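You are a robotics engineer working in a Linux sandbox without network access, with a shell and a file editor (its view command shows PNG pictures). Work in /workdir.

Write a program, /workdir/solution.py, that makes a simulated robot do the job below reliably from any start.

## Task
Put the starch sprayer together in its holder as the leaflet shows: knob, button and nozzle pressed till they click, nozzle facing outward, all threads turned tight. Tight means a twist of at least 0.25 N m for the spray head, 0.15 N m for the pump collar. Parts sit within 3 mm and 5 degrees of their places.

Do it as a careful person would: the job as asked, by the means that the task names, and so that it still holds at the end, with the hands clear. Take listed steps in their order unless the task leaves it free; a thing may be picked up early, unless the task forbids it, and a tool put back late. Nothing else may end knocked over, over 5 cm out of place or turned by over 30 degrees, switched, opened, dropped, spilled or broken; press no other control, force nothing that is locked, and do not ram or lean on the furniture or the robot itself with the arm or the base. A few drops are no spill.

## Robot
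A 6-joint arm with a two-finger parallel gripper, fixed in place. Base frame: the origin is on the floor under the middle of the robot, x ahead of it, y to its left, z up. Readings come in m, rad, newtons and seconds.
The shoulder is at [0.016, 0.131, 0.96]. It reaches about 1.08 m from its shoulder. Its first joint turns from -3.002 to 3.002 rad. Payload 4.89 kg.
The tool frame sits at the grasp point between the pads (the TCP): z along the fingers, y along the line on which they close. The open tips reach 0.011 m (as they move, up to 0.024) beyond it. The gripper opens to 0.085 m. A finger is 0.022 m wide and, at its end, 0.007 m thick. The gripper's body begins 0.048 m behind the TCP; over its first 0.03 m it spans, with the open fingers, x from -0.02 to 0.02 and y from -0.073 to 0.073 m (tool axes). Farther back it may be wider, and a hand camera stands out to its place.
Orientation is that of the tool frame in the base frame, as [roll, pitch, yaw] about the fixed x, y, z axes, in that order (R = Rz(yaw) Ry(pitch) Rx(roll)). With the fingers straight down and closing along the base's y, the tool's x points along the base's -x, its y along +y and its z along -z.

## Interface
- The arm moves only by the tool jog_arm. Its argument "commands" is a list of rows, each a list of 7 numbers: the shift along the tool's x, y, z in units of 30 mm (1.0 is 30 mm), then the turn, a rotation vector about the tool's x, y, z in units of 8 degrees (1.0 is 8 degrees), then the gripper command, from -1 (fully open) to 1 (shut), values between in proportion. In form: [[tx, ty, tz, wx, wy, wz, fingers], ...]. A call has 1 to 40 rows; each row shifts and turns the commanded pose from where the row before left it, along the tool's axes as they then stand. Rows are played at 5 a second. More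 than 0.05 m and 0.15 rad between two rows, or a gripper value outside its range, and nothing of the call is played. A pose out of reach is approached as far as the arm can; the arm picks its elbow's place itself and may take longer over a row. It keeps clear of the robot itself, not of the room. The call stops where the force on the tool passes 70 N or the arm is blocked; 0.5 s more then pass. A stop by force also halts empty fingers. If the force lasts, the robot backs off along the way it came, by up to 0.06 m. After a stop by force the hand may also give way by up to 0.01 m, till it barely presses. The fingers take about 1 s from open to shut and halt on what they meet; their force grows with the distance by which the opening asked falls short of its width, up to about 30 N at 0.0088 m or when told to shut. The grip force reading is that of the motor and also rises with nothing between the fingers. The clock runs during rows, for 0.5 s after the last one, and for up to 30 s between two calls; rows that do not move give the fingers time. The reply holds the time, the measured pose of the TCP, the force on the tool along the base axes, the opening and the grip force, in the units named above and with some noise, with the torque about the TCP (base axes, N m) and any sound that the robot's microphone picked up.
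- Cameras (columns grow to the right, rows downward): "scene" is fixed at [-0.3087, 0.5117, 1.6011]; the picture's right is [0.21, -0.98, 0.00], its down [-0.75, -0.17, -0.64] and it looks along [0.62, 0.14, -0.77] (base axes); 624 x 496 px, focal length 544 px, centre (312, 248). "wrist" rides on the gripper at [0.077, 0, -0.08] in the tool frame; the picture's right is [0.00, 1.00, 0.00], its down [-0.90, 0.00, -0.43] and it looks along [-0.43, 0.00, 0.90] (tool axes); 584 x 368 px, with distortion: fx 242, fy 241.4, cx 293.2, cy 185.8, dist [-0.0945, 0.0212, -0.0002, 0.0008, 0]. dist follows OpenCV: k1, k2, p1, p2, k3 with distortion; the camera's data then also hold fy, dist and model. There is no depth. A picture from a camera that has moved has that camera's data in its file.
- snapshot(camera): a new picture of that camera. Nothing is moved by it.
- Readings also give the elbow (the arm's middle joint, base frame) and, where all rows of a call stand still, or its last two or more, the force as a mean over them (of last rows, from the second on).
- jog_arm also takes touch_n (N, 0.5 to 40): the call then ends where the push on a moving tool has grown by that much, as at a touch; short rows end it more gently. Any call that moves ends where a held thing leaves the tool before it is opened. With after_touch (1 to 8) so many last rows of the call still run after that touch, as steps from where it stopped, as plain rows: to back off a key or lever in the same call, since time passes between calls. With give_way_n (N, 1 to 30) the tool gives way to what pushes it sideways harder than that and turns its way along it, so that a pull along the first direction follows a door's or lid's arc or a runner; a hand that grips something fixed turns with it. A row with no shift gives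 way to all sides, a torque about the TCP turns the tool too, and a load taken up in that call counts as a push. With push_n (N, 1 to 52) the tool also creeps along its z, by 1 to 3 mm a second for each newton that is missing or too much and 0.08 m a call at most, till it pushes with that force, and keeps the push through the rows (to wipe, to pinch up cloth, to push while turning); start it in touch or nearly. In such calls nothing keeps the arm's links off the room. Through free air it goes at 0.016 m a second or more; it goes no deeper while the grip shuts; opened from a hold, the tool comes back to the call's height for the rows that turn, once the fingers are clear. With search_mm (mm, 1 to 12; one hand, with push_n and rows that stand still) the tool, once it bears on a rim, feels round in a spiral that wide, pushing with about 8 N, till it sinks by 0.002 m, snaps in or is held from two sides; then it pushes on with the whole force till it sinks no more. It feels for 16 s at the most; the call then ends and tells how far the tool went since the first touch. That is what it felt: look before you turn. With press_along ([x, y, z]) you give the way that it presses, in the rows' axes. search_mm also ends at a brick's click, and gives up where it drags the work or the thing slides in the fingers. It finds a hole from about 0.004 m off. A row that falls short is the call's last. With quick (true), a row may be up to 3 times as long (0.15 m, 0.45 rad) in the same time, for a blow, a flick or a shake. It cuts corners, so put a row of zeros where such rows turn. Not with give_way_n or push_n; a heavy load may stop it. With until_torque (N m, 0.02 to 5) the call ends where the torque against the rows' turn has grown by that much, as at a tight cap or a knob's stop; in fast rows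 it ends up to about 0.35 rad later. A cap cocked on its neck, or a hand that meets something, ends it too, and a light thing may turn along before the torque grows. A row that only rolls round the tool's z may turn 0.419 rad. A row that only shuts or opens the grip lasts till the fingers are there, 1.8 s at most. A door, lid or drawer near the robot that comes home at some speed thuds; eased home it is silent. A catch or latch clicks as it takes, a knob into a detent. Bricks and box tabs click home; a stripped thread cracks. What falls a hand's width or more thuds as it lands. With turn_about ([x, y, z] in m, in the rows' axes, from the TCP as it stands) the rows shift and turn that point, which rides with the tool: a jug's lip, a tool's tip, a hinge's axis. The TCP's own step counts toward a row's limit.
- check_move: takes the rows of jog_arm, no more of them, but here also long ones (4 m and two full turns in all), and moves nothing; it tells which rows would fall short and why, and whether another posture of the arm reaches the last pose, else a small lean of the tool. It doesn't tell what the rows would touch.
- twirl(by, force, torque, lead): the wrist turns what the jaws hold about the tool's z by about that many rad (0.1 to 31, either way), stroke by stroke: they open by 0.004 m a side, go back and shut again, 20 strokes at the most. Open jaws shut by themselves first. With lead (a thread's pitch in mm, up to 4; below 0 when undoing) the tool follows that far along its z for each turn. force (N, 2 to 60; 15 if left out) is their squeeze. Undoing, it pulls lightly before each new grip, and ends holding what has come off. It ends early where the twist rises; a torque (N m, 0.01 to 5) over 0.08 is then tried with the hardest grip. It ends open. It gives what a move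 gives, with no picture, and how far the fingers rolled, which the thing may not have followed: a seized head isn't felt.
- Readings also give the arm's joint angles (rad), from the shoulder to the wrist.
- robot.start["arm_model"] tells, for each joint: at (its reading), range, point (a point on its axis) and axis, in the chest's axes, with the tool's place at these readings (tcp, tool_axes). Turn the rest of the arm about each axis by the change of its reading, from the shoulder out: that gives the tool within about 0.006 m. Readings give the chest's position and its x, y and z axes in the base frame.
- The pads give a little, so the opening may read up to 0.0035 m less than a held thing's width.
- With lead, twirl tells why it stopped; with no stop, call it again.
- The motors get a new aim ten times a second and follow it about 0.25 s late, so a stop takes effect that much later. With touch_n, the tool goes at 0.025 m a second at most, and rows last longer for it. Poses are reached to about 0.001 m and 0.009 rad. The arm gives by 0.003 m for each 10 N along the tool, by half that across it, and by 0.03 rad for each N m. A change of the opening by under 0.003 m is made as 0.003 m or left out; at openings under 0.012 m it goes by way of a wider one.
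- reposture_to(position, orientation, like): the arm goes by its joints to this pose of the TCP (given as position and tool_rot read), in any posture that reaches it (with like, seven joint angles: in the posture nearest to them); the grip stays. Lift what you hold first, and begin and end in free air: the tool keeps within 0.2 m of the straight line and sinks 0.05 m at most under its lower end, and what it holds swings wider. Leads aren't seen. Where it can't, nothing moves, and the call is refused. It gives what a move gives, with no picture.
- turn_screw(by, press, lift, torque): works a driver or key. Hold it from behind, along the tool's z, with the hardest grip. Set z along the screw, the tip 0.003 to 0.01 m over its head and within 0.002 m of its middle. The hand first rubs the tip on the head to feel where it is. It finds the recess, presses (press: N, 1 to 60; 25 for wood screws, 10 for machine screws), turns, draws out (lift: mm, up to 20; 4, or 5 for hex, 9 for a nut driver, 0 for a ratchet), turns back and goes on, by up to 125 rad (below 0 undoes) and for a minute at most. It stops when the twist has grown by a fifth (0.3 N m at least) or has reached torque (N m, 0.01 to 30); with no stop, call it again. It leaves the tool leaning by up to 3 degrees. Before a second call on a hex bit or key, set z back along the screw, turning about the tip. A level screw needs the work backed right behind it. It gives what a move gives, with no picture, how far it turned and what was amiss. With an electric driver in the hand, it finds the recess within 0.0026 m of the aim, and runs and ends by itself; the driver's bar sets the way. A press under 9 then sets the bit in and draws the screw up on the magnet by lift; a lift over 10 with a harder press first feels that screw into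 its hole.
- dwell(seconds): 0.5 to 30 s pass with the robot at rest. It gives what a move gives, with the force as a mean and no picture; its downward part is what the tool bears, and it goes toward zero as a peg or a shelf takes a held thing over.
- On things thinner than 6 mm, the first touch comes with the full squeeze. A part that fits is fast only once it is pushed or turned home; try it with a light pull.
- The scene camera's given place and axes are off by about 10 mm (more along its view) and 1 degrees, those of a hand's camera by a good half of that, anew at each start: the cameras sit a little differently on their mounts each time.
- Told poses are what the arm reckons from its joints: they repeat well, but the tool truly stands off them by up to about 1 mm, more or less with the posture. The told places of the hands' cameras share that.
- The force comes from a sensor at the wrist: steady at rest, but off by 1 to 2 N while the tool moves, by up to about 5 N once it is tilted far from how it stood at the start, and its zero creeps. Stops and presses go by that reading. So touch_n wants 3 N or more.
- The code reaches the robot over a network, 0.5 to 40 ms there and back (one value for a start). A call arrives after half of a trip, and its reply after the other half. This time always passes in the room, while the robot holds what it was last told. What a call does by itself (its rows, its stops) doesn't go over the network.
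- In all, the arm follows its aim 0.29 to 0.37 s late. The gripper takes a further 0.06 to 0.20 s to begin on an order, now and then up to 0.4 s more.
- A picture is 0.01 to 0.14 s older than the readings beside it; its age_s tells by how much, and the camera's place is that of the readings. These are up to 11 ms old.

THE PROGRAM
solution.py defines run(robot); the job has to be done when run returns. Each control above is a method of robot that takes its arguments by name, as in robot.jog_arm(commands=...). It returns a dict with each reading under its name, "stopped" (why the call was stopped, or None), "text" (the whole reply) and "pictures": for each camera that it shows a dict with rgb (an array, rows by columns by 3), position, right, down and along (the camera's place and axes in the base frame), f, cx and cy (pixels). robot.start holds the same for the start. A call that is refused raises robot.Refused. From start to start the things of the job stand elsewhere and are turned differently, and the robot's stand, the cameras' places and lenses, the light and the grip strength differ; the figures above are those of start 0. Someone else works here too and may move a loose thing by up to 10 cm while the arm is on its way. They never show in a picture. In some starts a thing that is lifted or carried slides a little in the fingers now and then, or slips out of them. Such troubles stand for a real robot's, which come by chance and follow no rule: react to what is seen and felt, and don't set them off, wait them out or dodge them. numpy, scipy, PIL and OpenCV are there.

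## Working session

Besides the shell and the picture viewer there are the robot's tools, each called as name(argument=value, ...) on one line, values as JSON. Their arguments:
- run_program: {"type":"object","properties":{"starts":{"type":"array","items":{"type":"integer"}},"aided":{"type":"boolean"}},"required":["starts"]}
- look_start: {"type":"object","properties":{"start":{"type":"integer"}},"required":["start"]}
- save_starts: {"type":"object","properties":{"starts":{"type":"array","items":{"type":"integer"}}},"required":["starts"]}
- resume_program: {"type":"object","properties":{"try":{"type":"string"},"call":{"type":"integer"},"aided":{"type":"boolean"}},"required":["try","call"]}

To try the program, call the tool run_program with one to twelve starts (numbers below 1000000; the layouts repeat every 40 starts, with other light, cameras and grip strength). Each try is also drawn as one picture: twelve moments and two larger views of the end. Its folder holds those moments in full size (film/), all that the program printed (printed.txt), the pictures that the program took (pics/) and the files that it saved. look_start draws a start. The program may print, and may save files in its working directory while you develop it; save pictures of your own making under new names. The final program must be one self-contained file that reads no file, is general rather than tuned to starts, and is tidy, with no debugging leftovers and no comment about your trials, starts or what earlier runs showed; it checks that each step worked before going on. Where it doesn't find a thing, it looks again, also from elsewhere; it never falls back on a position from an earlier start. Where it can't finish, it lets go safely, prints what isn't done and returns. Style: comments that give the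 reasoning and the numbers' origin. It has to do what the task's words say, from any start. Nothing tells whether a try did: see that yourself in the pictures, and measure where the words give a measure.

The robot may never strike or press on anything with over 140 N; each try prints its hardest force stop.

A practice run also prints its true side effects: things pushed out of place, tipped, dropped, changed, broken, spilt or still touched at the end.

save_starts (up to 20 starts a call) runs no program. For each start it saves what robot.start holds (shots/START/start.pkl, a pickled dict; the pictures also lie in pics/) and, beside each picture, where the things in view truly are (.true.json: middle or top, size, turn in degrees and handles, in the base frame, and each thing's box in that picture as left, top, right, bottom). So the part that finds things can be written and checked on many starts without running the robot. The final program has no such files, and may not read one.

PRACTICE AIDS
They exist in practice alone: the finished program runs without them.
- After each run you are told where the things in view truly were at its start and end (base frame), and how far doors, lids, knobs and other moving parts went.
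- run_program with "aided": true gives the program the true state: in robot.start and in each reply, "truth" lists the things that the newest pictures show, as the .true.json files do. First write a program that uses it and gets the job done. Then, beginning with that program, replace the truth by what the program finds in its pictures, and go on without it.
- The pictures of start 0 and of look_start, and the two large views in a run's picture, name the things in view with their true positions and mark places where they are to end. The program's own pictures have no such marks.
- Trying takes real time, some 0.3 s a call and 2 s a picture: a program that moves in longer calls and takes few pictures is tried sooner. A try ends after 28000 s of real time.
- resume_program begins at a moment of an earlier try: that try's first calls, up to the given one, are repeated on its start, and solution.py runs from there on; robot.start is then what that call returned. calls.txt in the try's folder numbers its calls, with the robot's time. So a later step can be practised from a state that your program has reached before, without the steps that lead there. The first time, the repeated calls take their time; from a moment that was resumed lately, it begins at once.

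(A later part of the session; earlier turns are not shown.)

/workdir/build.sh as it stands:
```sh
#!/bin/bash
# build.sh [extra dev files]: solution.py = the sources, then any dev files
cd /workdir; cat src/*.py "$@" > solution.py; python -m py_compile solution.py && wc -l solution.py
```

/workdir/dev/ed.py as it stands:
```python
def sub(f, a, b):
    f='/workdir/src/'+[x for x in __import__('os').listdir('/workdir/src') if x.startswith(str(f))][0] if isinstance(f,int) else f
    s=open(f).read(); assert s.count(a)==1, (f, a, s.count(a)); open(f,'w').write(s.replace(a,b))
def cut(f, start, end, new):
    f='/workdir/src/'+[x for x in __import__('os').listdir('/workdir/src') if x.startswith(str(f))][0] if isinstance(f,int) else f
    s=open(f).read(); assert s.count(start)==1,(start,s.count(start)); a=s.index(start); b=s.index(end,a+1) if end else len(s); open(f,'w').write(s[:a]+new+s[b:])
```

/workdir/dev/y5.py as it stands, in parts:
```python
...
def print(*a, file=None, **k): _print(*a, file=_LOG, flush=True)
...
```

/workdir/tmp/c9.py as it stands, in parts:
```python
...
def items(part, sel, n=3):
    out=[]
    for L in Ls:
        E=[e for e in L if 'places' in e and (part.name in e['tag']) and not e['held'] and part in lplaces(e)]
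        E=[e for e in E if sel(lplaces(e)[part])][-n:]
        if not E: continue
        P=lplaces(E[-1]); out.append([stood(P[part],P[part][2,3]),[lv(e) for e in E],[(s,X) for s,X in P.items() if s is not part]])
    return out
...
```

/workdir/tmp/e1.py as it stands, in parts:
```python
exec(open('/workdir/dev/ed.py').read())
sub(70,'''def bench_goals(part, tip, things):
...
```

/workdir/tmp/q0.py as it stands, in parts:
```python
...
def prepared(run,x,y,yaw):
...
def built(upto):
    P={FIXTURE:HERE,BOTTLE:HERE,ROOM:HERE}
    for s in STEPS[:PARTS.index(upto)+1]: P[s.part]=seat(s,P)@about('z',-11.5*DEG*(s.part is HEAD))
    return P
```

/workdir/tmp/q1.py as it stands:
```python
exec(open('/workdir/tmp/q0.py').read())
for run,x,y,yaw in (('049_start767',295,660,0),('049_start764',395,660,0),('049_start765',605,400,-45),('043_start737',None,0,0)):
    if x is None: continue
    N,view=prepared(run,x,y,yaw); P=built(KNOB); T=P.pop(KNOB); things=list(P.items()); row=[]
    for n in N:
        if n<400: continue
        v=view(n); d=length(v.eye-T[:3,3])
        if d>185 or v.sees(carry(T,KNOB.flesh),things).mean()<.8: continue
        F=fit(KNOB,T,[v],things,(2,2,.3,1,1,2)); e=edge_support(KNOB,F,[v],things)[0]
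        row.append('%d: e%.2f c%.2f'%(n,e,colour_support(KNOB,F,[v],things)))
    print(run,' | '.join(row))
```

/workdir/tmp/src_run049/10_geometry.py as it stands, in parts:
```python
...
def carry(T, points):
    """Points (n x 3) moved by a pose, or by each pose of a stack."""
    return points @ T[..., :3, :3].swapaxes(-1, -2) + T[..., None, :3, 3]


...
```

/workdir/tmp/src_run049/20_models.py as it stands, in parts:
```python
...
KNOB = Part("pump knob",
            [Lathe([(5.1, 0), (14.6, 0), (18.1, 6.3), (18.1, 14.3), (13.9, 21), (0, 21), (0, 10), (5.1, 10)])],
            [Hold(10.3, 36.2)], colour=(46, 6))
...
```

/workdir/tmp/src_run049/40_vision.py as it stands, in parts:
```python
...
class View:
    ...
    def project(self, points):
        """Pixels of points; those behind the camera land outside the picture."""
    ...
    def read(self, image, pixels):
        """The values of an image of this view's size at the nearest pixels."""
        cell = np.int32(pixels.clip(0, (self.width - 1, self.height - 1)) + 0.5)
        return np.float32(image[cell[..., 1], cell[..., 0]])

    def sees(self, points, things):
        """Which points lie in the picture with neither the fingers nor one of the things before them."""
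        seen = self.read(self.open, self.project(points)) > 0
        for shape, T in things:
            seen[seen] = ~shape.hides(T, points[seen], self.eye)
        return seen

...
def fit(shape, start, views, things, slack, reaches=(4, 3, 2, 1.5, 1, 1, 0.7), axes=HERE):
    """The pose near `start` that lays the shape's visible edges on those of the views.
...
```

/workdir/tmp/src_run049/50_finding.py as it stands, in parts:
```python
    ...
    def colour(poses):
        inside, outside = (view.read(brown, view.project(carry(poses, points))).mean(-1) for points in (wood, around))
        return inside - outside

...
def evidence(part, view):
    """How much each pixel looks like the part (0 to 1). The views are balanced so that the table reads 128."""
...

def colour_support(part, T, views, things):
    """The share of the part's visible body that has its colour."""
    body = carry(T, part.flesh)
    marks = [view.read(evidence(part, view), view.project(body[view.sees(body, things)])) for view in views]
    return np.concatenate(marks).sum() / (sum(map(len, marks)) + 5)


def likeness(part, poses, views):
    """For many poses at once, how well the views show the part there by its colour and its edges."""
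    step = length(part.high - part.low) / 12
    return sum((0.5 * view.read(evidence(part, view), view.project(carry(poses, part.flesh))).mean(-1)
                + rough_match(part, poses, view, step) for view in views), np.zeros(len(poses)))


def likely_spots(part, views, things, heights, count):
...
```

View /workdir/tmp/v.png

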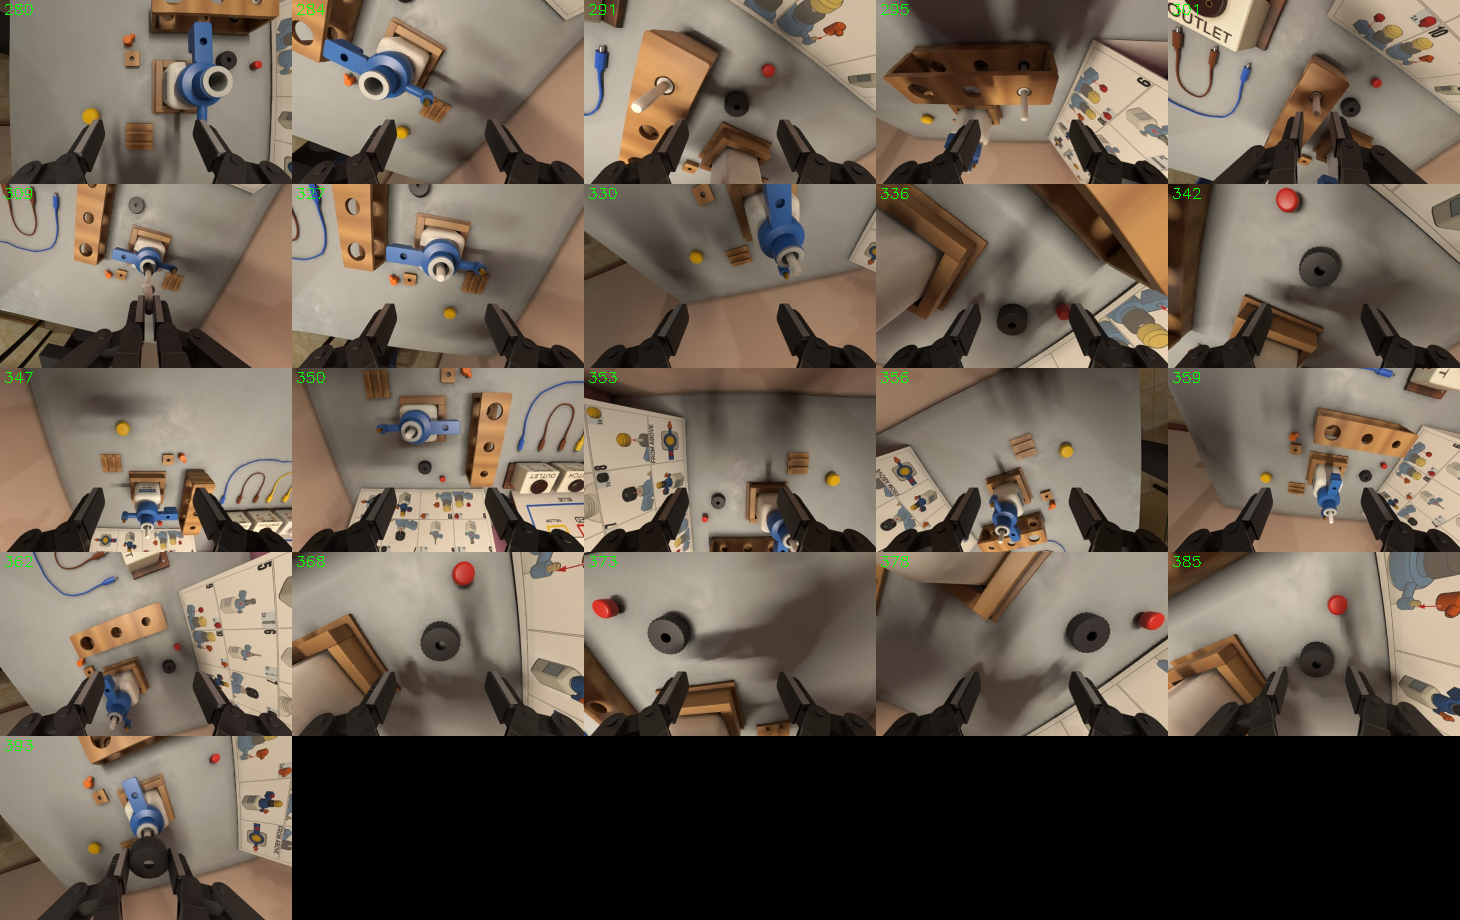

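```bash
cd /workdir && cat dev/off.py | head -30; time python tmp/q1.py
```

```text
"""offline helpers: load the sources and a run's pictures"""
import glob, pickle, json, time, sys, os
for _f in sorted(glob.glob('/workdir/src/*.py')): exec(compile(open(_f).read(), _f, 'exec'))
exec(open('/workdir/dev/spy.py').read())
sys.path.insert(0, '/workdir/dev'); from sheet import sheet
np.set_printoptions(suppress=True, precision=2, linewidth=170)
I4 = np.eye(4)
def load_log(run):
    L = pickle.load(open(f'{run}/log.pkl', 'rb'))
    files = {c: sorted(glob.glob(f'{run}/pics/*_{c}.png'), key=lambda f: int(os.path.basename(f).split('_')[0])) for c in ('wrist', 'scene')}
    for e in L:
        e['pic']['rgb'] = cv2.imread(files[e['cam']].pop(0))[:, :, ::-1].copy()
        e['told'] = pose(1000 * np.array(e['position']), Rotation.from_euler('xyz', e['tool_rot']).as_rotvec())
    return L
def mk_view(e, bench, mount, gain=1.0):
    if e['cam'] == 'scene': return View(e['pic'], inverse(bench) @ camera_pose(e['pic']))
    return View(e['pic'], inverse(bench) @ camera_pose(e['pic']) @ mount, inverse(bench) @ e['told'], 1000 * e['opening'], gain)
def vec(T): return np.r_[T[:3, 3], Rotation.from_matrix(T[:3, :3]).as_rotvec() / DEG]
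def overlay(view, items, things=(), centre=None, half=None, px=500, label='', step=1.5, col=(0, 255, 255)):
    im = np.uint8(view.rgb.clip(0, 255))[:, :, ::-1].copy()
    if centre is None: s = px / view.width; M = np.array([[s, 0, (s-1)/2], [0, s, (s-1)/2]]); size = (px, int(view.height * s))
    else:
        c = view.project(np.array(centre, float)); hp = half * view.matrix[0, 0] / length(centre - view.eye); s = px / (2 * hp)
        M = np.array([[s, 0, px / 2 - s * c[0]], [0, s, px / 2 - s * c[1]]]); size = (px, px)
    im = cv2.warpAffine(im, M, size, flags=cv2.INTER_CUBIC)
    for shape, T in items:
        P, W = shape.edges(T, view.eye, step); P = P[length(W) > 0]; P = P[view.sees(P, [(shape, T)] + [t for t in things if t[0] is not shape])]
        for q in view.project(P) * s + M[:, 2]: cv2.circle(im, (int(q[0] * 16), int(q[1] * 16)), 10, col, -1, cv2.LINE_AA, 4)
    cv2.putText(im, label, (5, 15), 0, 0.5, (0, 255, 0), 1)
    return im
049_start767 405: e0.29 c0.00 | 450: e0.23 c0.38 | 468: e0.57 c0.12 | 472: e0.61 c0.20 | 479: e0.66 c0.47 | 495: e0.54 c0.22 | 498: e0.49 c0.27 | 501: e0.55 c0.34 | 509: e0.63 c0.77 | 546: e0.66 c0.81 | 563: e0.54 c0.22 | 566: e0.59 c0.25 | 569: e0.70 c0.70 | 615: e0.52 c0.85 | 620: e0.50 c0.42 | 646: e0.36 c0.28 | 668: e0.62 c0.52 | 674: e0.69 c0.53
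049_start764 401: e0.12 c0.00 | 415: e0.17 c0.00 | 418: e0.08 c0.00 | 445: e0.19 c0.52 | 464: e0.54 c0.31 | 467: e0.57 c0.19 | 474: e0.59 c0.80 | 510: e0.60 c0.81 | 527: e0.53 c0.26 | 530: e0.56 c0.11 | 533: e0.56 c0.51 | 540: e0.59 c0.86 | 577: e0.58 c0.71 | 594: e0.45 c0.40 | 597: e0.50 c0.23 | 600: e0.54 c0.55 | 632: e0.64 c0.44 | 648: e0.47 c0.36 | 685: e0.60 c0.83 | 766: e0.60 c0.33 | 789: e0.68 c0.28 | 806: e0.62 c0.14 | 823: e0.62 c0.36
049_start765 409: e0.19 c0.41 | 428: e0.57 c0.10 | 431: e0.68 c0.23 | 438: e0.65 c0.46 | 475: e0.68 c0.62 | 492: e0.64 c0.75 | 495: e0.63 c0.21 | 498: e0.61 c0.18 | 544: e0.61 c0.85 | 549: e0.59 c0.66 | 576: e0.38 c0.28 | 601: e0.64 c0.29
real	0m28.464s
user	0m26.406s
sys	0m1.264s
```

```bash
cd /workdir && cat src/20*.py | sed -n 1,122p
```

```text
# ---------------------------------------------------------------- what stands on the bench
# Sizes and hues are measured from hand camera pictures, by laying the models' edges over views from several sides.

TABLE = 740.0  # the bench top over the floor; refined from the pictures

FIXTURE = Shape(
    Box((-58, -58, 0), (58, 58, 6)), Box((-51, -51, 0), (51, 51, 31.5)),  # the holder
    Box((-180, -60, 67.4), (-120, 160, 75)), Box((-180, -60, 0), (-120, 160, 20)),  # the rack's top and base
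    Box((-180, -60, 0), (-120, -52, 68)), Box((-180, 152, 0), (-120, 160, 68)),  # and its ends
    Box((80, -115, 0), (140, -55, 4)),  # the ring's stand
    Box((96, -111, 0), (102, -59, 13)), Box((118, -111, 0), (124, -59, 13)),  # and its rails
    Box((-76, -116, 0), (-44, -84, 11.7)))  # a small block
RACK_HOLES = (Bore(-150, 120, 75, 16), Bore(-150, 50, 75, 24), Bore(-150, -25, 75, 33.2))
LANDMARKS = Shape(  # the fixture's cleanest edges
    Box((-51, -51, 31.5), (51, 51, 31.5)), Box((-179.8, -59.9, 67.4), (-120, 159.6, 75)), *RACK_HOLES,
    Box((-76, -116, 11.7), (-44, -84, 11.7)))
BOTTLE = Shape(Box((-35, -35, 6), (35, 35, 88)),
               Lathe([(17, 80), (40, 80), (24, 100), (24, 121), (20.7, 121), (20.7, 112), (17, 112)]))
RIM = Shape(Bore(0, 0, 121, 47.8), Bore(0, 0, 121, 40.8))  # the top of the bottle's neck
SHEET = Shape(Box((-210, 6.4, -1), (210, 306, 0), about("x", 60 * DEG)))  # the leaflet's face, A3 and leaning back
LEAFLET = Shape(Box((-210, -60, -200), (210, 306, 0), about("x", 60 * DEG)))  # the sheet and the room behind it
ROOM = Shape(Box((-1500, -410, -40), (300, 500, 0)),  # the bench top
             Box((297, -1500, -700), (400, 600, 1500)), Box((-1500, 400, 0), (300, 500, 1500)),  # the walls
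             Box((-900, 120, 0), (-255, 225, 58)),  # another job's board, and its chart
             Box((-900, 0, -30), (-240, 400, 0), pose((0, 228, 0), (60 * DEG, 0, 0))))
BOUNDS = Shape(*ROOM.solids[1:], Box((-1500, -900, 0), (300, -400, 200)))  # of where a part may lie, with the edge


@dataclass
class Hold:
    """Where the pads can take a part: across its axis at this height, the tips best reaching `bite` further.
    A part's first hold is for when it stands upright; the others are for when it has fallen."""
    height: float
    width: float
    bite: float = 5
    shift: float = 0  # of the grip's middle from the axis


class Part(Shape):
    """A part in its own axes: the origin under its axis, z up as it is fitted, x along a spout."""

    def __init__(self, name, solids, holds, colour, stands=0):
        super().__init__(*solids)
        self.name, self.holds = name, holds
        self.colour = colour  # "black", "grey", or the middle and the width of its hue in degrees
        self.stands = stands  # its height on the stand that is made for it
        self.round = len(solids) == 1
        self.flesh = self.filling(40)  # points at which to sample its colour
        self.skin = self.edges(HERE, np.array([0, 1e4, 0]), 5)[0]  # points that must keep clear of other things


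SIDEWAYS = about("y", 90 * DEG)  # lays a turned body along x
TUBE = Part("dip tube",
            [Lathe([(0, 0), (11.8, 0), (11.8, 10), (3.7, 10), (3.7, 41.3), (15.6, 46.8), (15.6, 100.6), (20, 100.6),
                    (20, 103), (12.6, 103), (12.6, 50), (0, 50)])],
            [Hold(102, 40), Hold(70, 31.2, 8), Hold(26, 7.4), Hold(5, 23.6)], colour=(135, 20))
# Squeezed across, the ring would go oval, so it is taken by its wall. The flat inner pad bridges its curve.
RING = Part("sealing ring",
            [Lathe([(14.8, 0), (18.5, 0), (20, 1.5), (20, 4.5), (18.5, 6), (14.8, 6), (13.4, 4.5), (13.4, 1.5)])],
            [Hold(4.8, 12.3, 3, shift=14.2)], colour=(9, 6), stands=13)
HEAD = Part("spray head",
            [Lathe([(24.5, 0), (27.8, 0), (27.8, 21.3), (15.9, 30.2), (15.9, 50), (12.9, 50), (12.9, 18), (24.5, 18)]),
             Box((-73.4, -10.9, 16), (-24, 10.9, 25.8)), Box((-72, -9, 4), (-40, 9, 16)),  # the handle
             Bore(-50, 0, 25.8, 8.2),  # the button's hole
             Lathe([(0, 24), (5.6, 24), (5.6, 50), (0, 50)], pose((0, 0, 20.2)) @ SIDEWAYS),  # the pipe and its peg
             Lathe([(0, 13.5), (7.7, 13.5), (7.7, 30), (3.6, 30), (3.6, 39.5), (0, 39.5)], pose((55, 0, 0)))],
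            [Hold(41, 31.8, 8), Hold(11, 55.6, 8)], colour=(219, 15))
BARREL = Part("pump barrel",
              [Lathe([(0, 0), (10.3, 0), (11.2, 1.2), (11.2, 88), (14.9, 88), (14.9, 91), (9.2, 91), (9.2, 6),
                      (0, 6)])],
              [Hold(90, 29.8), Hold(62, 22.4, 8), Hold(38, 22.4, 8), Hold(14, 22.4, 8)], colour="grey")
PLUNGER = Part("pump plunger",
               [Lathe([(0, 0), (8, 0), (8, 10), (4.5, 10), (4.5, 67.3), (7.8, 67.3), (7.8, 69.3), (4.5, 69.3),
                       (4.5, 106.2), (3.5, 108.2), (0, 108.2)])],
               [Hold(101, 8.9, 8), Hold(88, 8.9), Hold(50, 8.9), Hold(28, 8.9), Hold(5, 16)], colour="grey", stands=6)
COLLAR = Part("pump collar",
              [Lathe([(16.1, 0), (19.6, 0), (19.6, 18.3), (4.9, 18.3), (4.9, 15.1), (16.1, 15.1)])],
              [Hold(13, 39.6, 8), Hold(6, 39.6)], colour="black")
KNOB = Part("pump knob",
            [Lathe([(5.1, 0), (14.6, 0), (18.1, 6.3), (18.1, 14.3), (13.9, 21), (0, 21), (0, 10), (5.1, 10)])],
            [Hold(10.3, 36.2)], colour=(46, 6))
BUTTON = Part("thumb button",
              [Lathe([(0, 0), (2.5, 0), (3.7, 2), (3.7, 8.1), (8.7, 8.1), (8.7, 17.3), (7.5, 18.7), (0, 18.7)])],
              [Hold(15, 17.4), Hold(11.5, 17.4)], colour=(3, 7))
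NOZZLE = Part("spray nozzle",
              [Lathe([(4.2, 0), (9.25, 0), (9.25, 18.4), (8, 21), (0, 21), (0, 10), (4.2, 10)]),
               Lathe([(0, 7), (5, 7), (5, 15), (2.9, 19.1), (0, 19.1)], pose((0, 0, 15.3)) @ SIDEWAYS)],
              [Hold(14, 18.5, 8), Hold(3.5, 18.5)], colour=(22, 4))


@dataclass
class Step:
    """A step of the leaflet. Heights are those of the part's foot."""
    part: Part
    onto: Shape
    mouth: tuple  # the middle of the rim or the tip that the part meets first, in the axes of `onto`
    depth: float  # how far under the mouth it ends
    rests: float = 0  # how far over its end it comes to rest by itself
    loose: float = 0  # up to this far over its end it is guided well enough to be let go
    pitch: float = 0  # of its thread, if it has one
    torque: float = 0  # N m to tighten it with
    clicks: bool = False

    @property
    def perches(self):
        """Whether it is tight from its mouth on, so that unpressed it only sits on top and may lean or fall."""
        return self.rests > self.loose


# The leaflet's order. The torques are 1.6 times the 0.25 and 0.15 N m asked for, since the wrist's reading is noisy.
STEPS = (Step(TUBE, BOTTLE, (0, 0, 121), 110, loose=26),
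         Step(RING, BOTTLE, (0, 0, 121), 7, loose=6.5),
         Step(HEAD, BOTTLE, (0, 0, 121), 19, rests=8, loose=8, pitch=4, torque=0.4),
         Step(BARREL, HEAD, (0, 0, 50), 88, loose=26),
         Step(PLUNGER, BARREL, (0, 0, 91), 85, loose=20),
         Step(COLLAR, PLUNGER, (0, 0, 108), 38, rests=6, loose=10, pitch=3, torque=0.24),
         Step(KNOB, PLUNGER, (0, 0, 108), 10, rests=1, loose=3, clicks=True),
         Step(BUTTON, HEAD, (-50, 0, 25.8), 7.8, rests=1, loose=3, clicks=True),
         Step(NOZZLE, HEAD, (55, 0, 39.5), 9.5, rests=10, loose=3, clicks=True))
PARTS = tuple(step.part for step in STEPS)
```

```bash
cd /workdir && cat > tmp/q2.py <<'EOF'
exec(open('/workdir/tmp/q0.py').read())
ims=[]
for run,x,y,yaw,ns in (('049_start767',295,660,0,(468,472,495,498,563,509)),('049_start764',395,660,0,(464,467,527,530,806,474)),('049_start765',605,400,-45,(428,431,495,498,601,544))):
    N,view=prepared(run,x,y,yaw); P=built(KNOB); T=P.pop(KNOB); things=list(P.items())
    for n in ns:
        v=view(n); F=fit(KNOB,T,[v],things,(2,2,.3,1,1,2)); body=carry(F,KNOB.flesh); px=v.project(body[v.sees(body,things)])
        raw=v.read(v.raw,px); ev=v.read(evidence(KNOB,v),px); mx=raw.max(1); mid=np.median(raw,1)
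        print(run,n,len(px),'max>=245: %.2f  mid>=245 %.2f'%((mx>=245).mean(),(mid>=245).mean()),'ev unclipped %.2f'%(ev[mx<245].mean() if (mx<245).any() else -1), 'one clipped %.2f'%(ev[(mx>=245)&(mid<245)].mean() if ((mx>=245)&(mid<245)).any() else -1), 'median',np.median(raw,0),'top',v.raw.max((0,1)))
        c=v.project(carry(F,KNOB.middle[None]))[0].astype(int); im=cv2.getRectSubPix(v.raw,(120,120),tuple(map(float,c)))[:,:,::-1]; ims.append(cv2.resize(im,(200,200)))
cv2.imwrite('tmp/v.png',np.vstack([np.hstack(ims[k:k+6]) for k in (0,6,12)]))
EOF
python tmp/q2.py
```

```text
049_start767 468 40 max>=245: 0.97  mid>=245 0.65 ev unclipped 0.90 one clipped 0.33 median [253.  248.5 139.5] top [255 255 255]
049_start767 472 40 max>=245: 0.88  mid>=245 0.72 ev unclipped 0.86 one clipped 0.73 median [255. 255. 166.] top [255 255 255]
049_start767 495 40 max>=245: 0.82  mid>=245 0.62 ev unclipped 0.85 one clipped 0.46 median [255.  252.5 125. ] top [255 255 255]
049_start767 498 40 max>=245: 0.75  mid>=245 0.62 ev unclipped 0.79 one clipped 0.73 median [254. 254. 176.] top [255 255 255]
049_start767 563 40 max>=245: 0.85  mid>=245 0.60 ev unclipped 0.81 one clipped 0.46 median [255.  247.5 124.5] top [255 255 255]
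049_start767 509 40 max>=245: 0.90  mid>=245 0.00 ev unclipped 0.84 one clipped 0.88 median [254.5 210.5  67.5] top [255 255 255]
049_start764 464 40 max>=245: 0.97  mid>=245 0.05 ev unclipped 0.72 one clipped 0.35 median [255.  225.5  51. ] top [255 255 255]
049_start764 467 40 max>=245: 0.88  mid>=245 0.57 ev unclipped 0.82 one clipped 0.36 median [255.  246.5  67. ] top [255 255 255]
049_start764 527 40 max>=245: 0.93  mid>=245 0.00 ev unclipped 0.87 one clipped 0.25 median [255.  225.   52.5] top [255 255 255]
049_start764 530 40 max>=245: 0.95  mid>=245 0.00 ev unclipped 0.86 one clipped 0.08 median [255. 239.  63.] top [255 255 255]
049_start764 806 34 max>=245: 0.94  mid>=245 0.44 ev unclipped 0.50 one clipped 0.26 median [255.  239.   93.5] top [255 255 250]
049_start764 474 40 max>=245: 0.93  mid>=245 0.00 ev unclipped 0.72 one clipped 0.92 median [255.  190.   36.5] top [255 255 241]
049_start765 428 40 max>=245: 0.93  mid>=245 0.90 ev unclipped 0.86 one clipped 0.35 median [255. 255. 104.] top [255 255 255]
049_start765 431 40 max>=245: 0.80  mid>=245 0.65 ev unclipped 0.79 one clipped 0.58 median [255.  254.5 119.5] top [255 255 255]
049_start765 495 40 max>=245: 0.82  mid>=245 0.68 ev unclipped 0.75 one clipped 0.58 median [255.  254.  124.5] top [255 255 255]
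049_start765 498 40 max>=245: 0.93  mid>=245 0.72 ev unclipped 0.76 one clipped 0.60 median [255. 254. 113.] top [255 255 255]
049_start765 601 40 max>=245: 0.72  mid>=245 0.65 ev unclipped 0.82 one clipped 0.84 median [255.  254.  115.5] top [255 255 255]
049_start765 544 33 max>=245: 0.12  mid>=245 0.00 ev unclipped 0.98 one clipped 0.97 median [233. 183.  39.] top [255 255 255]
```

```bash
cd /workdir && python - <<'EOF'
exec(open('dev/ed.py').read())
cut(50,'def colour_support(','def likeness(','''def colour_support(part, T, views, things):
    """The share of the part's visible body that has its colour. Where a bright colour burns out at the camera's 255,
    its hue shifts, so such a pixel can speak for the part but hardly against it."""
    body, agreeing, count = carry(T, part.flesh), 0.0, 5.0  # the 5 keeps a few lucky points from counting as proof
    for view in views:
        pixels = view.project(body[view.sees(body, things)])
        marks, raw = view.read(evidence(part, view), pixels), view.read(view.raw, pixels)
        burnt = (raw.max(-1) > 245) & (raw.min(-1) < 215)  # and yet not white
        agreeing += marks.sum()
        count += np.where(burnt, marks.clip(min=0.1), 1).sum()
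    return agreeing / count


''')
EOF
python tmp/q1.py; awk 'length>120' src/*.py
```

```text
049_start767 405: e0.29 c0.00 | 450: e0.23 c0.51 | 468: e0.57 c0.42 | 472: e0.61 c0.52 | 479: e0.66 c0.79 | 495: e0.54 c0.54 | 498: e0.49 c0.50 | 501: e0.55 c0.55 | 509: e0.63 c0.86 | 546: e0.66 c0.85 | 563: e0.54 c0.54 | 566: e0.59 c0.48 | 569: e0.70 c0.70 | 615: e0.52 c0.86 | 620: e0.50 c0.72 | 646: e0.36 c0.36 | 668: e0.62 c0.60 | 674: e0.69 c0.53
049_start764 401: e0.12 c0.00 | 415: e0.17 c0.00 | 418: e0.08 c0.00 | 445: e0.19 c0.52 | 464: e0.54 c0.70 | 467: e0.57 c0.51 | 474: e0.59 c0.86 | 510: e0.60 c0.86 | 527: e0.53 c0.67 | 530: e0.56 c0.39 | 533: e0.56 c0.69 | 540: e0.59 c0.86 | 577: e0.58 c0.85 | 594: e0.45 c0.73 | 597: e0.50 c0.52 | 600: e0.54 c0.79 | 632: e0.64 c0.44 | 648: e0.47 c0.36 | 685: e0.60 c0.87 | 766: e0.60 c0.67 | 789: e0.68 c0.59 | 806: e0.62 c0.40 | 823: e0.62 c0.67
049_start765 409: e0.19 c0.57 | 428: e0.57 c0.36 | 431: e0.68 c0.55 | 438: e0.65 c0.78 | 475: e0.68 c0.82 | 492: e0.64 c0.75 | 495: e0.63 c0.52 | 498: e0.61 c0.52 | 544: e0.61 c0.85 | 549: e0.59 c0.81 | 576: e0.38 c0.35 | 601: e0.64 c0.59
```

```bash
cd /workdir && cat dev/y1.py dev/y5.py dev/spy.py; ls dev; cat src/30*.py
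```

```text
_LOG = open('dev.txt', 'w')
def _v(T): return ' '.join('%.1f' % x for x in np.r_[T[:3, 3], Rotation.from_matrix(T[:3, :3]).as_rotvec() / DEG])
def dlog(job, *a): print('[%d %.0fs cpu%.0f]' % (job.robot.n, job.robot.last.get('time_s', 0), _tm.process_time()), *a, file=_LOG, flush=True)
def _truth(job, part):
    for e in job.robot.log[::-1][:3]:
        t = {t['name']: t for t in e['truth'] or []}.get(part if isinstance(part, str) else part.name)
        if t and 'tilt' in t:
            c = carry(inverse(job.arm.bench), 1000 * np.array([t['centre']]))[0]
            return c, t
    return None, None
def _vs(job, part, T):
    c, t = _truth(job, part)
    if c is None: return ''
    mid = part.middle + (dict([(HEAD, -5.5), (NOZZLE, 4.5)]).get(part, 0) - part.middle[0], 0, 0)
    return '| minus truth %s tilt %.0f/%s yaw %.0f/%.0f' % ((carry(T, mid[None])[0] - c).round(1), lean(T) / DEG, t['tilt'], heading(T) / DEG, wrap(t['yaw'] * DEG - heading(job.arm.bench)) / DEG)
def _wrap(cls, name, before=None, after=None):
    f = getattr(cls, name)
    def g(self, *a, **k):
        old = self.robot.tag; self.robot.tag = name + ' ' + ' '.join(getattr(getattr(x, 'part', x), 'name', '') for x in a[:1]) if name not in ('push',) else old
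        if before: before(self, *a)
        try: r = f(self, *a, **k)
        except Trouble as t: dlog(self, name, 'TROUBLE', t); raise
        except Exception as t:
            import traceback; traceback.print_exc(file=_LOG); _LOG.flush(); print('CRASH in', name, repr(t)); raise
        finally: self.robot.tag = old
        if after: after(self, r, *a)
        return r
    setattr(cls, name, g)
_wrap(Cell, 'find_the_bench', None, lambda j, r: dlog(j, 'bench', _v(j.arm.bench)))
_wrap(Cell, 'calibrate', None, lambda j, r: dlog(j, 'calibrated', _v(j.arm.bench), 'mount', _v(j.mount), 'leaflet', _v(j.places[LEAFLET]), 'gain', j.gain.round(2)))
_wrap(Cell, 'take_stock', None, lambda j, r, *a: dlog(j, 'stock', len(j.views), *['%s:%s' % (p.name.split()[1], ('%.0f,%.0f,%.0f/%.0f' % (*j.places[p][:3, 3], lean(j.places[p]) / DEG)) if p in j.places else 'LOST') for p in j.loose() if p in j.unsure or p not in j.places or not j.done and j.robot.n < 45]))
_wrap(Cell, 'track_bottle', None, lambda j, r, *a: dlog(j, '  bottle', _v(j.places[BOTTLE]), 'true', np.round(_truth(j, 'starch bottle')[0] if _truth(j, 'starch bottle')[1] else 0, 1), *(['head', _v(j.places[HEAD])] if HEAD in j.done else [])))
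_wrap(Cell, 'inspect', None, lambda j, r, p: dlog(j, 'inspect', p.name, _v(j.places[p]), 'q %.2f' % j.quality(p, j.places[p], j.views[-2:]), _vs(j, p, j.places[p])))
_wrap(Job, 'pick', lambda j, p, g, *a: dlog(j, 'pick', p.name, 'tilt %.0f cost %.1f open %.0f w %.0f' % (lean(j.places[p] @ g.tool @ DOWN) / DEG, g.cost, g.opening, g.width)), lambda j, r, p, g, *a: dlog(j, '  held', '%.1f' % j.width))
def _b(j): j._g = j.grip
_wrap(Job, 'check_grip', _b, lambda j, r: dlog(j, '  grip change', (carry(j.grip, j.held.middle[None]) - carry(j._g, j.held.middle[None]))[0].round(1), (Rotation.from_matrix((j.grip @ inverse(j._g))[:3, :3]).as_rotvec() / DEG).round(1), _vs(j, j.held, j.arm.tool @ j.grip)))
_wrap(Job, 'approach', None, lambda j, r, g, s, *a: dlog(j, '  approach', r, (j.arm.tool[:3, 3] - g[:3, 3]).round(1), 'F', j.arm.force.round(1), *(['part', (j.arm.tool @ j.grip)[:3, 3].round(1)] if j.held else [])))
_wrap(Job, 'push', None, lambda j, r, *a: dlog(j, '  push %.0f' % r, j.arm.clicks, 'F', j.arm.force.round(1), *(['part', (j.arm.tool @ j.grip)[:3, 3].round(1)] if j.held else [])))
_wrap(Job, 'lower', None, lambda j, r, *a: dlog(j, '  lower', r, 'part', (j.arm.tool @ j.grip)[:3, 3].round(1)))
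_fe = Arm.feel
def _feel(s, r):
    z = s.tool[:3, 3]; t = s.robot.last['time_s']; _fe(s, r); print('   feel %d %.0fs' % (r, s.robot.last['time_s'] - t), (s.tool[:3, 3] - z).round(1), s.stopped[17:70], file=_LOG, flush=True)
Arm.feel = _feel
for _n in ('aim_nozzle', 'insert', 'screw', 'press', 'restage', 'put_down', 'recover', 'draw_out', 'make_room', 'finish'): _wrap(Job, _n, lambda j, *a, _n=_n: dlog(j, _n), None)
_tw = Arm.twirl
def _twirl(s, **k):
    _tw(s, **k); print('   twirl', s.stopped, s.robot.last.get('fingers rolled'), s.robot.last.get('strokes'), s.robot.last.get('heard'), np.round(s.robot.last['wrist_torque'], 2), file=_LOG, flush=True)
Arm.twirl = _twirl
_look = Cell.look
def _look2(s):
    v = _look(s); s.robot.log[-1].update(camera=v.camera, tool=v.tool, gain=s.gain, places={getattr(k, 'name', n): T for n, (k, T) in enumerate(s.places.items())}, held=s.held and s.held.name, grip=s.grip); return v
Cell.look = _look2
_run = run
def run(robot):
    robot = Spy(robot)
    try: _run(robot)
    except _Cut: print('CUT at 1900 calls')
    except Exception as e:
        import traceback; traceback.print_exc(file=_LOG); _LOG.flush(); print('CRASH', repr(e))
    finally: robot.save(); print('cpu %.0f s, %d calls, %d pictures' % (_tm.process_time(), robot.n, len(robot.log)))
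_ow = Cell.open_wide
def _open_wide(s):
    n = s.robot.n; _ow(s)
    if s.robot.n > n + 1: dlog(s, 'open_wide went home')
Cell.open_wide = _open_wide

# ======================= drops the small parts into the gap beside the holder, again and again
_rng = np.random.default_rng()
_print = print
def print(*a, file=None, **k): _print(*a, file=_LOG, flush=True)
class _Next(BaseException): pass
_left = {KNOB: 2, BUTTON: 2, NOZZLE: 3}
_ins = Job.insert
def _insert(j, step):
    part = step.part
    if _left.get(part, 0) > 0 and j.held:
        _left[part] -= 1
        x, y = _rng.uniform(-100, -72), _rng.uniform(-30, 30)
        b, t, s = grid(np.arange(0, 360, 30) * DEG, np.arange(0, 41, 10) * DEG, np.arange(0, 360, 30) * DEG)
        turns = about('z', b) @ about('y', t) @ about('z', s) @ DOWN
        mid = carry(j.grip, part.middle[None])[0]
        for z in range(30, 220, 10):
            tools = pose((x, y, z)) @ turns @ pose(-mid)
            g = np.min([j.arm.gap(p, w, j.things(), carry(j.grip, part.skin)) for p, w in ((tools, j.width + 8), (raised(tools, 30), j.width + 8), (raised(tools, 70), j.width + 8))], 0)
            ok = [k for k in np.argsort(t - g / 100) if g[k] > 5][:3]
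            if any(j.visit(tools[k]) for k in ok): break
        dlog(j, '#### DROP', part.name, np.round([x, y, z]))
        j.arm.jaws(j.width + 8); j.held = None; j.lose(part); j.views = []
        j.arm.shift(30 * UP, step=10); j.arm.note(j.robot.dwell(seconds=3))
        raise _Next
    _ins(j, step)
Job.insert = _insert
_fp = Job.fit_part
def _fit(j, step):
    while True:
        try: return _fp(j, step)
        except _Next: pass
Job.fit_part = _fit
_run2 = run
def run(robot):
    _run2(robot); _print('left', list(_left.values()))


# ======================= development harness (not part of the final program)
import pickle as _pk, time as _tm
class _Cut(BaseException): pass
class Spy:
    def __init__(s, robot):
        s._r = robot; s.start = robot.start; s.Refused = robot.Refused; s.last = robot.start; s.n = 0; s.log = []; s.tag = ''; s.calls = []
        s.keep(robot.start, 'start')
    def keep(s, r, tag):
        for cam, p in r.get('pictures', {}).items():
            s.log.append(dict(n=s.n, cam=cam, tag=tag, pic={k: v for k, v in p.items() if k != 'rgb'}, truth=r.get('truth'),
                              position=s.last['position'], tool_rot=s.last['tool_rot'], opening=s.last['opening']))
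    def save(s):
        _pk.dump(s.log, open('log.pkl', 'wb')); _pk.dump(s.calls, open('calls.pkl', 'wb'))
    def __getattr__(s, name):
        f = getattr(s._r, name)
        def call(**kw):
            if s.n > 1900: raise _Cut
            r = f(**kw); s.n += 1
            if 'position' in r: s.last = r
            s.calls.append((s.n, name, s.tag, {k: (v if k != 'commands' else len(v)) for k, v in kw.items()}, {k: v for k, v in r.items() if k not in ('pictures', 'text')}))
            s.keep(r, s.tag)
            return r
        return call
def true_things(r): return {t['name']: t for t in r.get('truth') or []}
def true_bench(r):
    pl = true_things(r)['pump plunger']; T = pose(np.array(pl['centre']) * 1000, (0, 0, pl['yaw'] * DEG)) @ pose((150, -120, 0)); T[2, 3] = 740
    return T
def true_places(r, bench):
    out = {}
    for part in PARTS:
        t = true_things(r).get(part.name)
        if t and t['tilt'] < 3:
            T = inverse(bench) @ pose(np.array(t['centre']) * 1000, (0, 0, t['yaw'] * DEG))
            out[part] = T @ pose((dict([(HEAD, 5.5), (NOZZLE, -4.5)]).get(part, 0), 0, -part.middle[2]))
    return out
ba0.py
base.py
crop.py
e1.py
e10.py
e11.py
e2.py
e3.py
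e4.py
e5.py
e6.py
e7.py
e8.py
e9.py
ed.py
hops.py
meas.py
mkresume.py
off.py
qs.py
replay.py
sheet.py
show.sh
spy.py
t1.py
t2.py
t3.py
x1.py
x2.py
y1.py
y2.py
y3.py
y4.py
y5.py
z1.py
z2.py


# ---------------------------------------------------------------- the arm

# Link lengths and joint ranges as robot.start["arm_model"] gives them, without its idle third joint.
SHOULDER = np.array([60.0, 0.0, 960.0])
UPPER, FORE, SIDE, WRIST_SIDE, WRIST, REACH = 425, 392, 134, 127, 100, 242
RANGES = np.array([[-2.967, 2.967], [-1.658, 1.955], [0.035, 2.862], [-1.152, 4.765], [0, np.pi], [-3.054, 3.054]])
# From the robot's description.
STIFFNESS = 2.0  # N for each mm that a press is ordered beyond the touch: the arm gives 0.3 mm a newton, the joints 0.2
WIDEST = 85.0  # the jaws' full opening
SQUEEZE = 9.0  # asked this much under a thing's width, the jaws give their full force
LENS_AT = np.array([77.0, 0.0, -80.0])  # the hand camera in the tool frame
ROW_SHIFT, ROW_TURN, MOST_ROWS = 30.0, 8 * DEG, 40  # jog_arm's units, and the rows that one call takes
FAST_SHIFT, FAST_TURN = 40.0, 0.13  # a row's length in free air, safely under the 50 mm and 0.15 rad allowed
OUT_OF_REACH = -99.0  # stands for the clearance of a pose that the arm can't take


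def solve_joints(T):
    """Joint angles for tool poses in the base frame, in the posture that the arm starts in (elbow up, wrist
    outward). Also tells which poses are well within reach, and gives balls that cover the arm's links."""
    x, z = T[..., :3, 0], T[..., :3, 2]
    hub = T[..., :3, 3] - REACH * z
    out = hub - SHOULDER
    across = SIDE / np.hypot(out[..., 0], out[..., 1])
    base = np.arctan2(out[..., 1], out[..., 0]) - np.arcsin(across.clip(max=1))
    ahead = np.stack([np.cos(base), np.sin(base), base * 0], -1)
    left = np.cross(UP, ahead)
    neck = unit(np.cross(z, left))
    knuckle = hub - WRIST * neck
    wrist = knuckle - WRIST_SIDE * left
    far, high = dot(wrist - SHOULDER, ahead), wrist[..., 2] - SHOULDER[2]
    bend = np.arccos(np.clip((far ** 2 + high ** 2 - UPPER ** 2 - FORE ** 2) / (2 * UPPER * FORE), -1, 1))
    lift = np.arctan2(far, high) - np.arctan2(FORE * np.sin(bend), UPPER + FORE * np.cos(bend))
    pitch = np.arctan2(-neck[..., 2], dot(neck, ahead))
    joints = np.stack([base, lift, bend, lift + bend - pitch, np.arccos(np.clip(dot(z, left), -1, 1)),
                       np.arctan2(dot(np.cross(x, neck), z), -dot(neck, x))], -1)
    spare = np.array([0.1, 0.1, 0.3, 0.1, 0.35, 0.03])  # more where a straight elbow or wrist would lock the arm
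    off_axis = across < 0.7  # a wrist near the first joint's axis would swing that joint about
    fine = off_axis & np.all((joints > RANGES[:, 0] + spare) & (joints < RANGES[:, 1] - spare), -1)
    elbow = SHOULDER + UPPER * (np.sin(lift)[..., None] * ahead + np.cos(lift)[..., None] * UP)
    # The balls' radii are those of the housings, as the scene camera shows them; the wrist's meets the bench at 68 mm.
    balls = [(wrist - 15 * left, 70), (wrist + 45 * left, 70), (elbow + 0.8 * (wrist - elbow), 55),
             (knuckle - 20 * neck, 58), (hub, 52), (hub - 25 * z, 50), (hub + 50 * z, 46),
             (elbow, 72), (elbow + SIDE * left, 72)]
    balls += [(elbow + share * (wrist - elbow), 55) for share in (0.2, 0.4, 0.6)]
    centres, radii = np.stack([b for b, _ in balls], -2), np.array([r for _, r in balls], float)
    # The robot keeps clear of itself as it moves, but not as it opens its jaws. With the fifth joint beyond 2 rad,
    # the open hand can get at the wrist and the forearm.
    folded, (hand, sizes) = fine & (joints[..., 4] > 2), hand_balls(WIDEST)
    apart = length(carry(T[folded], hand)[:, :, None] - centres[folded][:, None, :3]) - sizes[:, None] - radii[:3]
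    fine = np.array(fine)
    fine[folded] = apart.min((1, 2)) > 12
    return joints, fine, centres, radii


def tool_turn(joints):
    """The tool's orientation in the base frame at these joint angles."""
    base, lift, bend, wrist, swing, roll = np.moveaxis(joints, -1, 0)
    return (about("z", base) @ about("y", lift + bend - wrist) @ about("x", np.pi / 2 - swing)
            @ about("y", np.pi) @ about("z", roll))


def tip_reach(opening):
    """How far the fingertips stand beyond the TCP. They swing on 57.5 mm links, from the stated 11 mm to 24 mm."""
    return -33 + np.sqrt(57.5 ** 2 - (opening / 2 - 5.5) ** 2)


def hand_balls(opening):
    """Balls (centres in the tool frame, radii) that cover the gripper at this opening, with its camera and the block
    on its other side, as the scene camera shows them."""
    pad, tip = opening / 2, tip_reach(opening)
    finger = [(x, pad + y, tip, 0) for x in (-11, 0, 11) for y in (0, 7)]
    finger += [(x, pad + 3.7, tip - z, 3.8) for x in (-7.5, 0, 7.5) for z in (3.8, 10, 17, 25, 33)]
    links = [((pad + 10, tip - 33), (pad + 25.5, tip - 51), (-7.5, 7.5), 6.5, 4),
             ((pad + 25.5, tip - 51), (60, -80), (-6.5, 6.5), 8, 4),
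             ((pad + 7.5, tip - 44.5), (13, -77.5), (-14, 0, 14), 6, 4)]
    for start, end, sides, radius, count in links:
        finger += [(x, y, z, radius) for x in sides for y, z in np.linspace(start, end, count)]
    body = [(0, y, -76, 22) for y in (-24, 0, 24)] + [(0, y, z, 39) for y in (-7, 7) for z in (-108, -135)]
    camera = [(81, 0, -92, 25), (66, 0, -112, 15), (52, 0, -128, 15)]
    block = [(x, y, z, 7) for x in (-48, -36) for y in (-12, 0, 12) for z in (-88, -102, -116)] + [(-40, 0, -138, 10)]
    balls = np.vstack([finger, np.multiply(finger, (1, -1, 1, 1)), body, camera, block])
    return balls[:, :3], balls[:, 3]


class Arm:
    """The robot's controls in millimetres and in the bench frame."""

    def __init__(self, robot):
        self.robot = robot
        self.bench = np.eye(4)  # the bench frame's pose in the base frame, once it is found
        self.fingers = -1.0  # the gripper command that every row repeats
        self.clicks = 0  # how many have been heard
        self.knocks = 0  # how often it has run into something that is not in the model
        self.note(robot.start)

    def note(self, reply):
        """Keeps the readings of a reply."""
        self.told = pose(1000 * np.array(reply["position"]), Rotation.from_euler("xyz", reply["tool_rot"]).as_rotvec())
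        self.opening = 1000 * reply["opening"]
        self.force = np.array(reply.get("mean force", reply["wrist_force"])) @ self.bench[:3, :3]
        self.stopped = reply["stopped"] or ""
        self.clicks += "snap" in str(reply.get("heard"))

    @property
    def tool(self):
        return inverse(self.bench) @ self.told

    def joints(self, T):
        return solve_joints(self.bench @ T)[0]

    def gap(self, T, opening, things, load=()):
        """Clearance of arm, hand and held points (tool frame) at each tool pose."""
        _, fine, links, link_radii = solve_joints(self.bench @ T)
        centres, radii = hand_balls(opening)
        low = centres[:, 2] > -30  # the fingers come near most things, the rest seldom
        gaps = [clearance(carry(inverse(self.bench), links[fine]), link_radii, things)]
        gaps += [clearance(carry(T[fine], centres[some]), radii[some], things) for some in (low, ~low)]
        if len(load):
            gaps.append(clearance(carry(T[fine], load), 0, things))
        least = np.full(fine.shape, OUT_OF_REACH)
        least[fine] = np.min(gaps, 0)
        return least

    def between(self, a, b, step, turn):
        """Poses on the straight line from a to b. The tool turns as the joints would, which takes the wrist
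        the way round that its range allows."""
        start, end = self.joints(a), self.joints(b)
        turns = tool_turn(np.linspace(start, end, 11))
        count = int(max(length((b - a)[:3, 3]) / step, 10 * angle_between(turns[1:], turns[:-1]).max() / turn)) + 1
        poses = inverse(self.bench) @ tool_turn(np.linspace(start, end, count + 1))
        poses[:, :3, 3] = np.linspace(a[:3, 3], b[:3, 3], count + 1)
        return poses[1:]

    def play(self, poses, **options):
        """Takes the tool through these poses, one row each. True if nothing stopped it."""
        steps = inverse(np.concatenate([self.tool[None], poses[:-1]])) @ poses
        turns = Rotation.from_matrix(steps[:, :3, :3]).as_rotvec()
        rows = np.column_stack([steps[:, :3, 3] / ROW_SHIFT, turns / ROW_TURN, np.full(len(steps), self.fingers)])
        for first in range(0, len(rows), MOST_ROWS):
            self.note(self.robot.jog_arm(commands=rows[first:first + MOST_ROWS].tolist(), **options))
            if "blocked" in self.stopped or "limit" in self.stopped:  # whatever the move was for, it ends here
                self.knocks += 1
                raise Trouble(f"the arm stopped: {self.stopped}")
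            if self.stopped:
                return False
        return True

    def line(self, goal, step, **options):
        return self.play(self.between(self.tool, goal, step, FAST_TURN), **options)

    def shift(self, by, step=FAST_SHIFT, rest=0, **options):
        """Moves without turning; `rest` rows at the end give a steady force reading."""
        count = int(np.ceil(length(np.asarray(by, float)) / step - 1e-6))
        share = np.append(np.arange(1, count + 1) / max(count, 1), np.ones(rest))
        return self.play(pose(np.outer(share, by)) @ self.tool, **options)

    def jaws(self, opening):
        self.fingers = float(np.clip(1 - 2 * opening / WIDEST, -1, 1))
        self.note(self.robot.jog_arm(commands=[[0.0] * 6 + [self.fingers]]))

    def feel(self, radius):
        """Bears down lightly and feels round in a spiral till what is held sinks in."""
        self.shift((0, 0, 0), rest=3, push_n=5, search_mm=radius, press_along=(-self.tool[2, :3]).tolist())

    def twirl(self, **options):
        self.note(self.robot.twirl(**options))
        self.fingers = float(np.clip(1 - 2 * self.opening / WIDEST, -1, 1))
```

```bash
cd /workdir && ./build.sh && cp solution.py tmp/solution_050.py && rm -rf tmp/src_run050 && cp -r src tmp/src_run050
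```

```text
2106 solution.py
```

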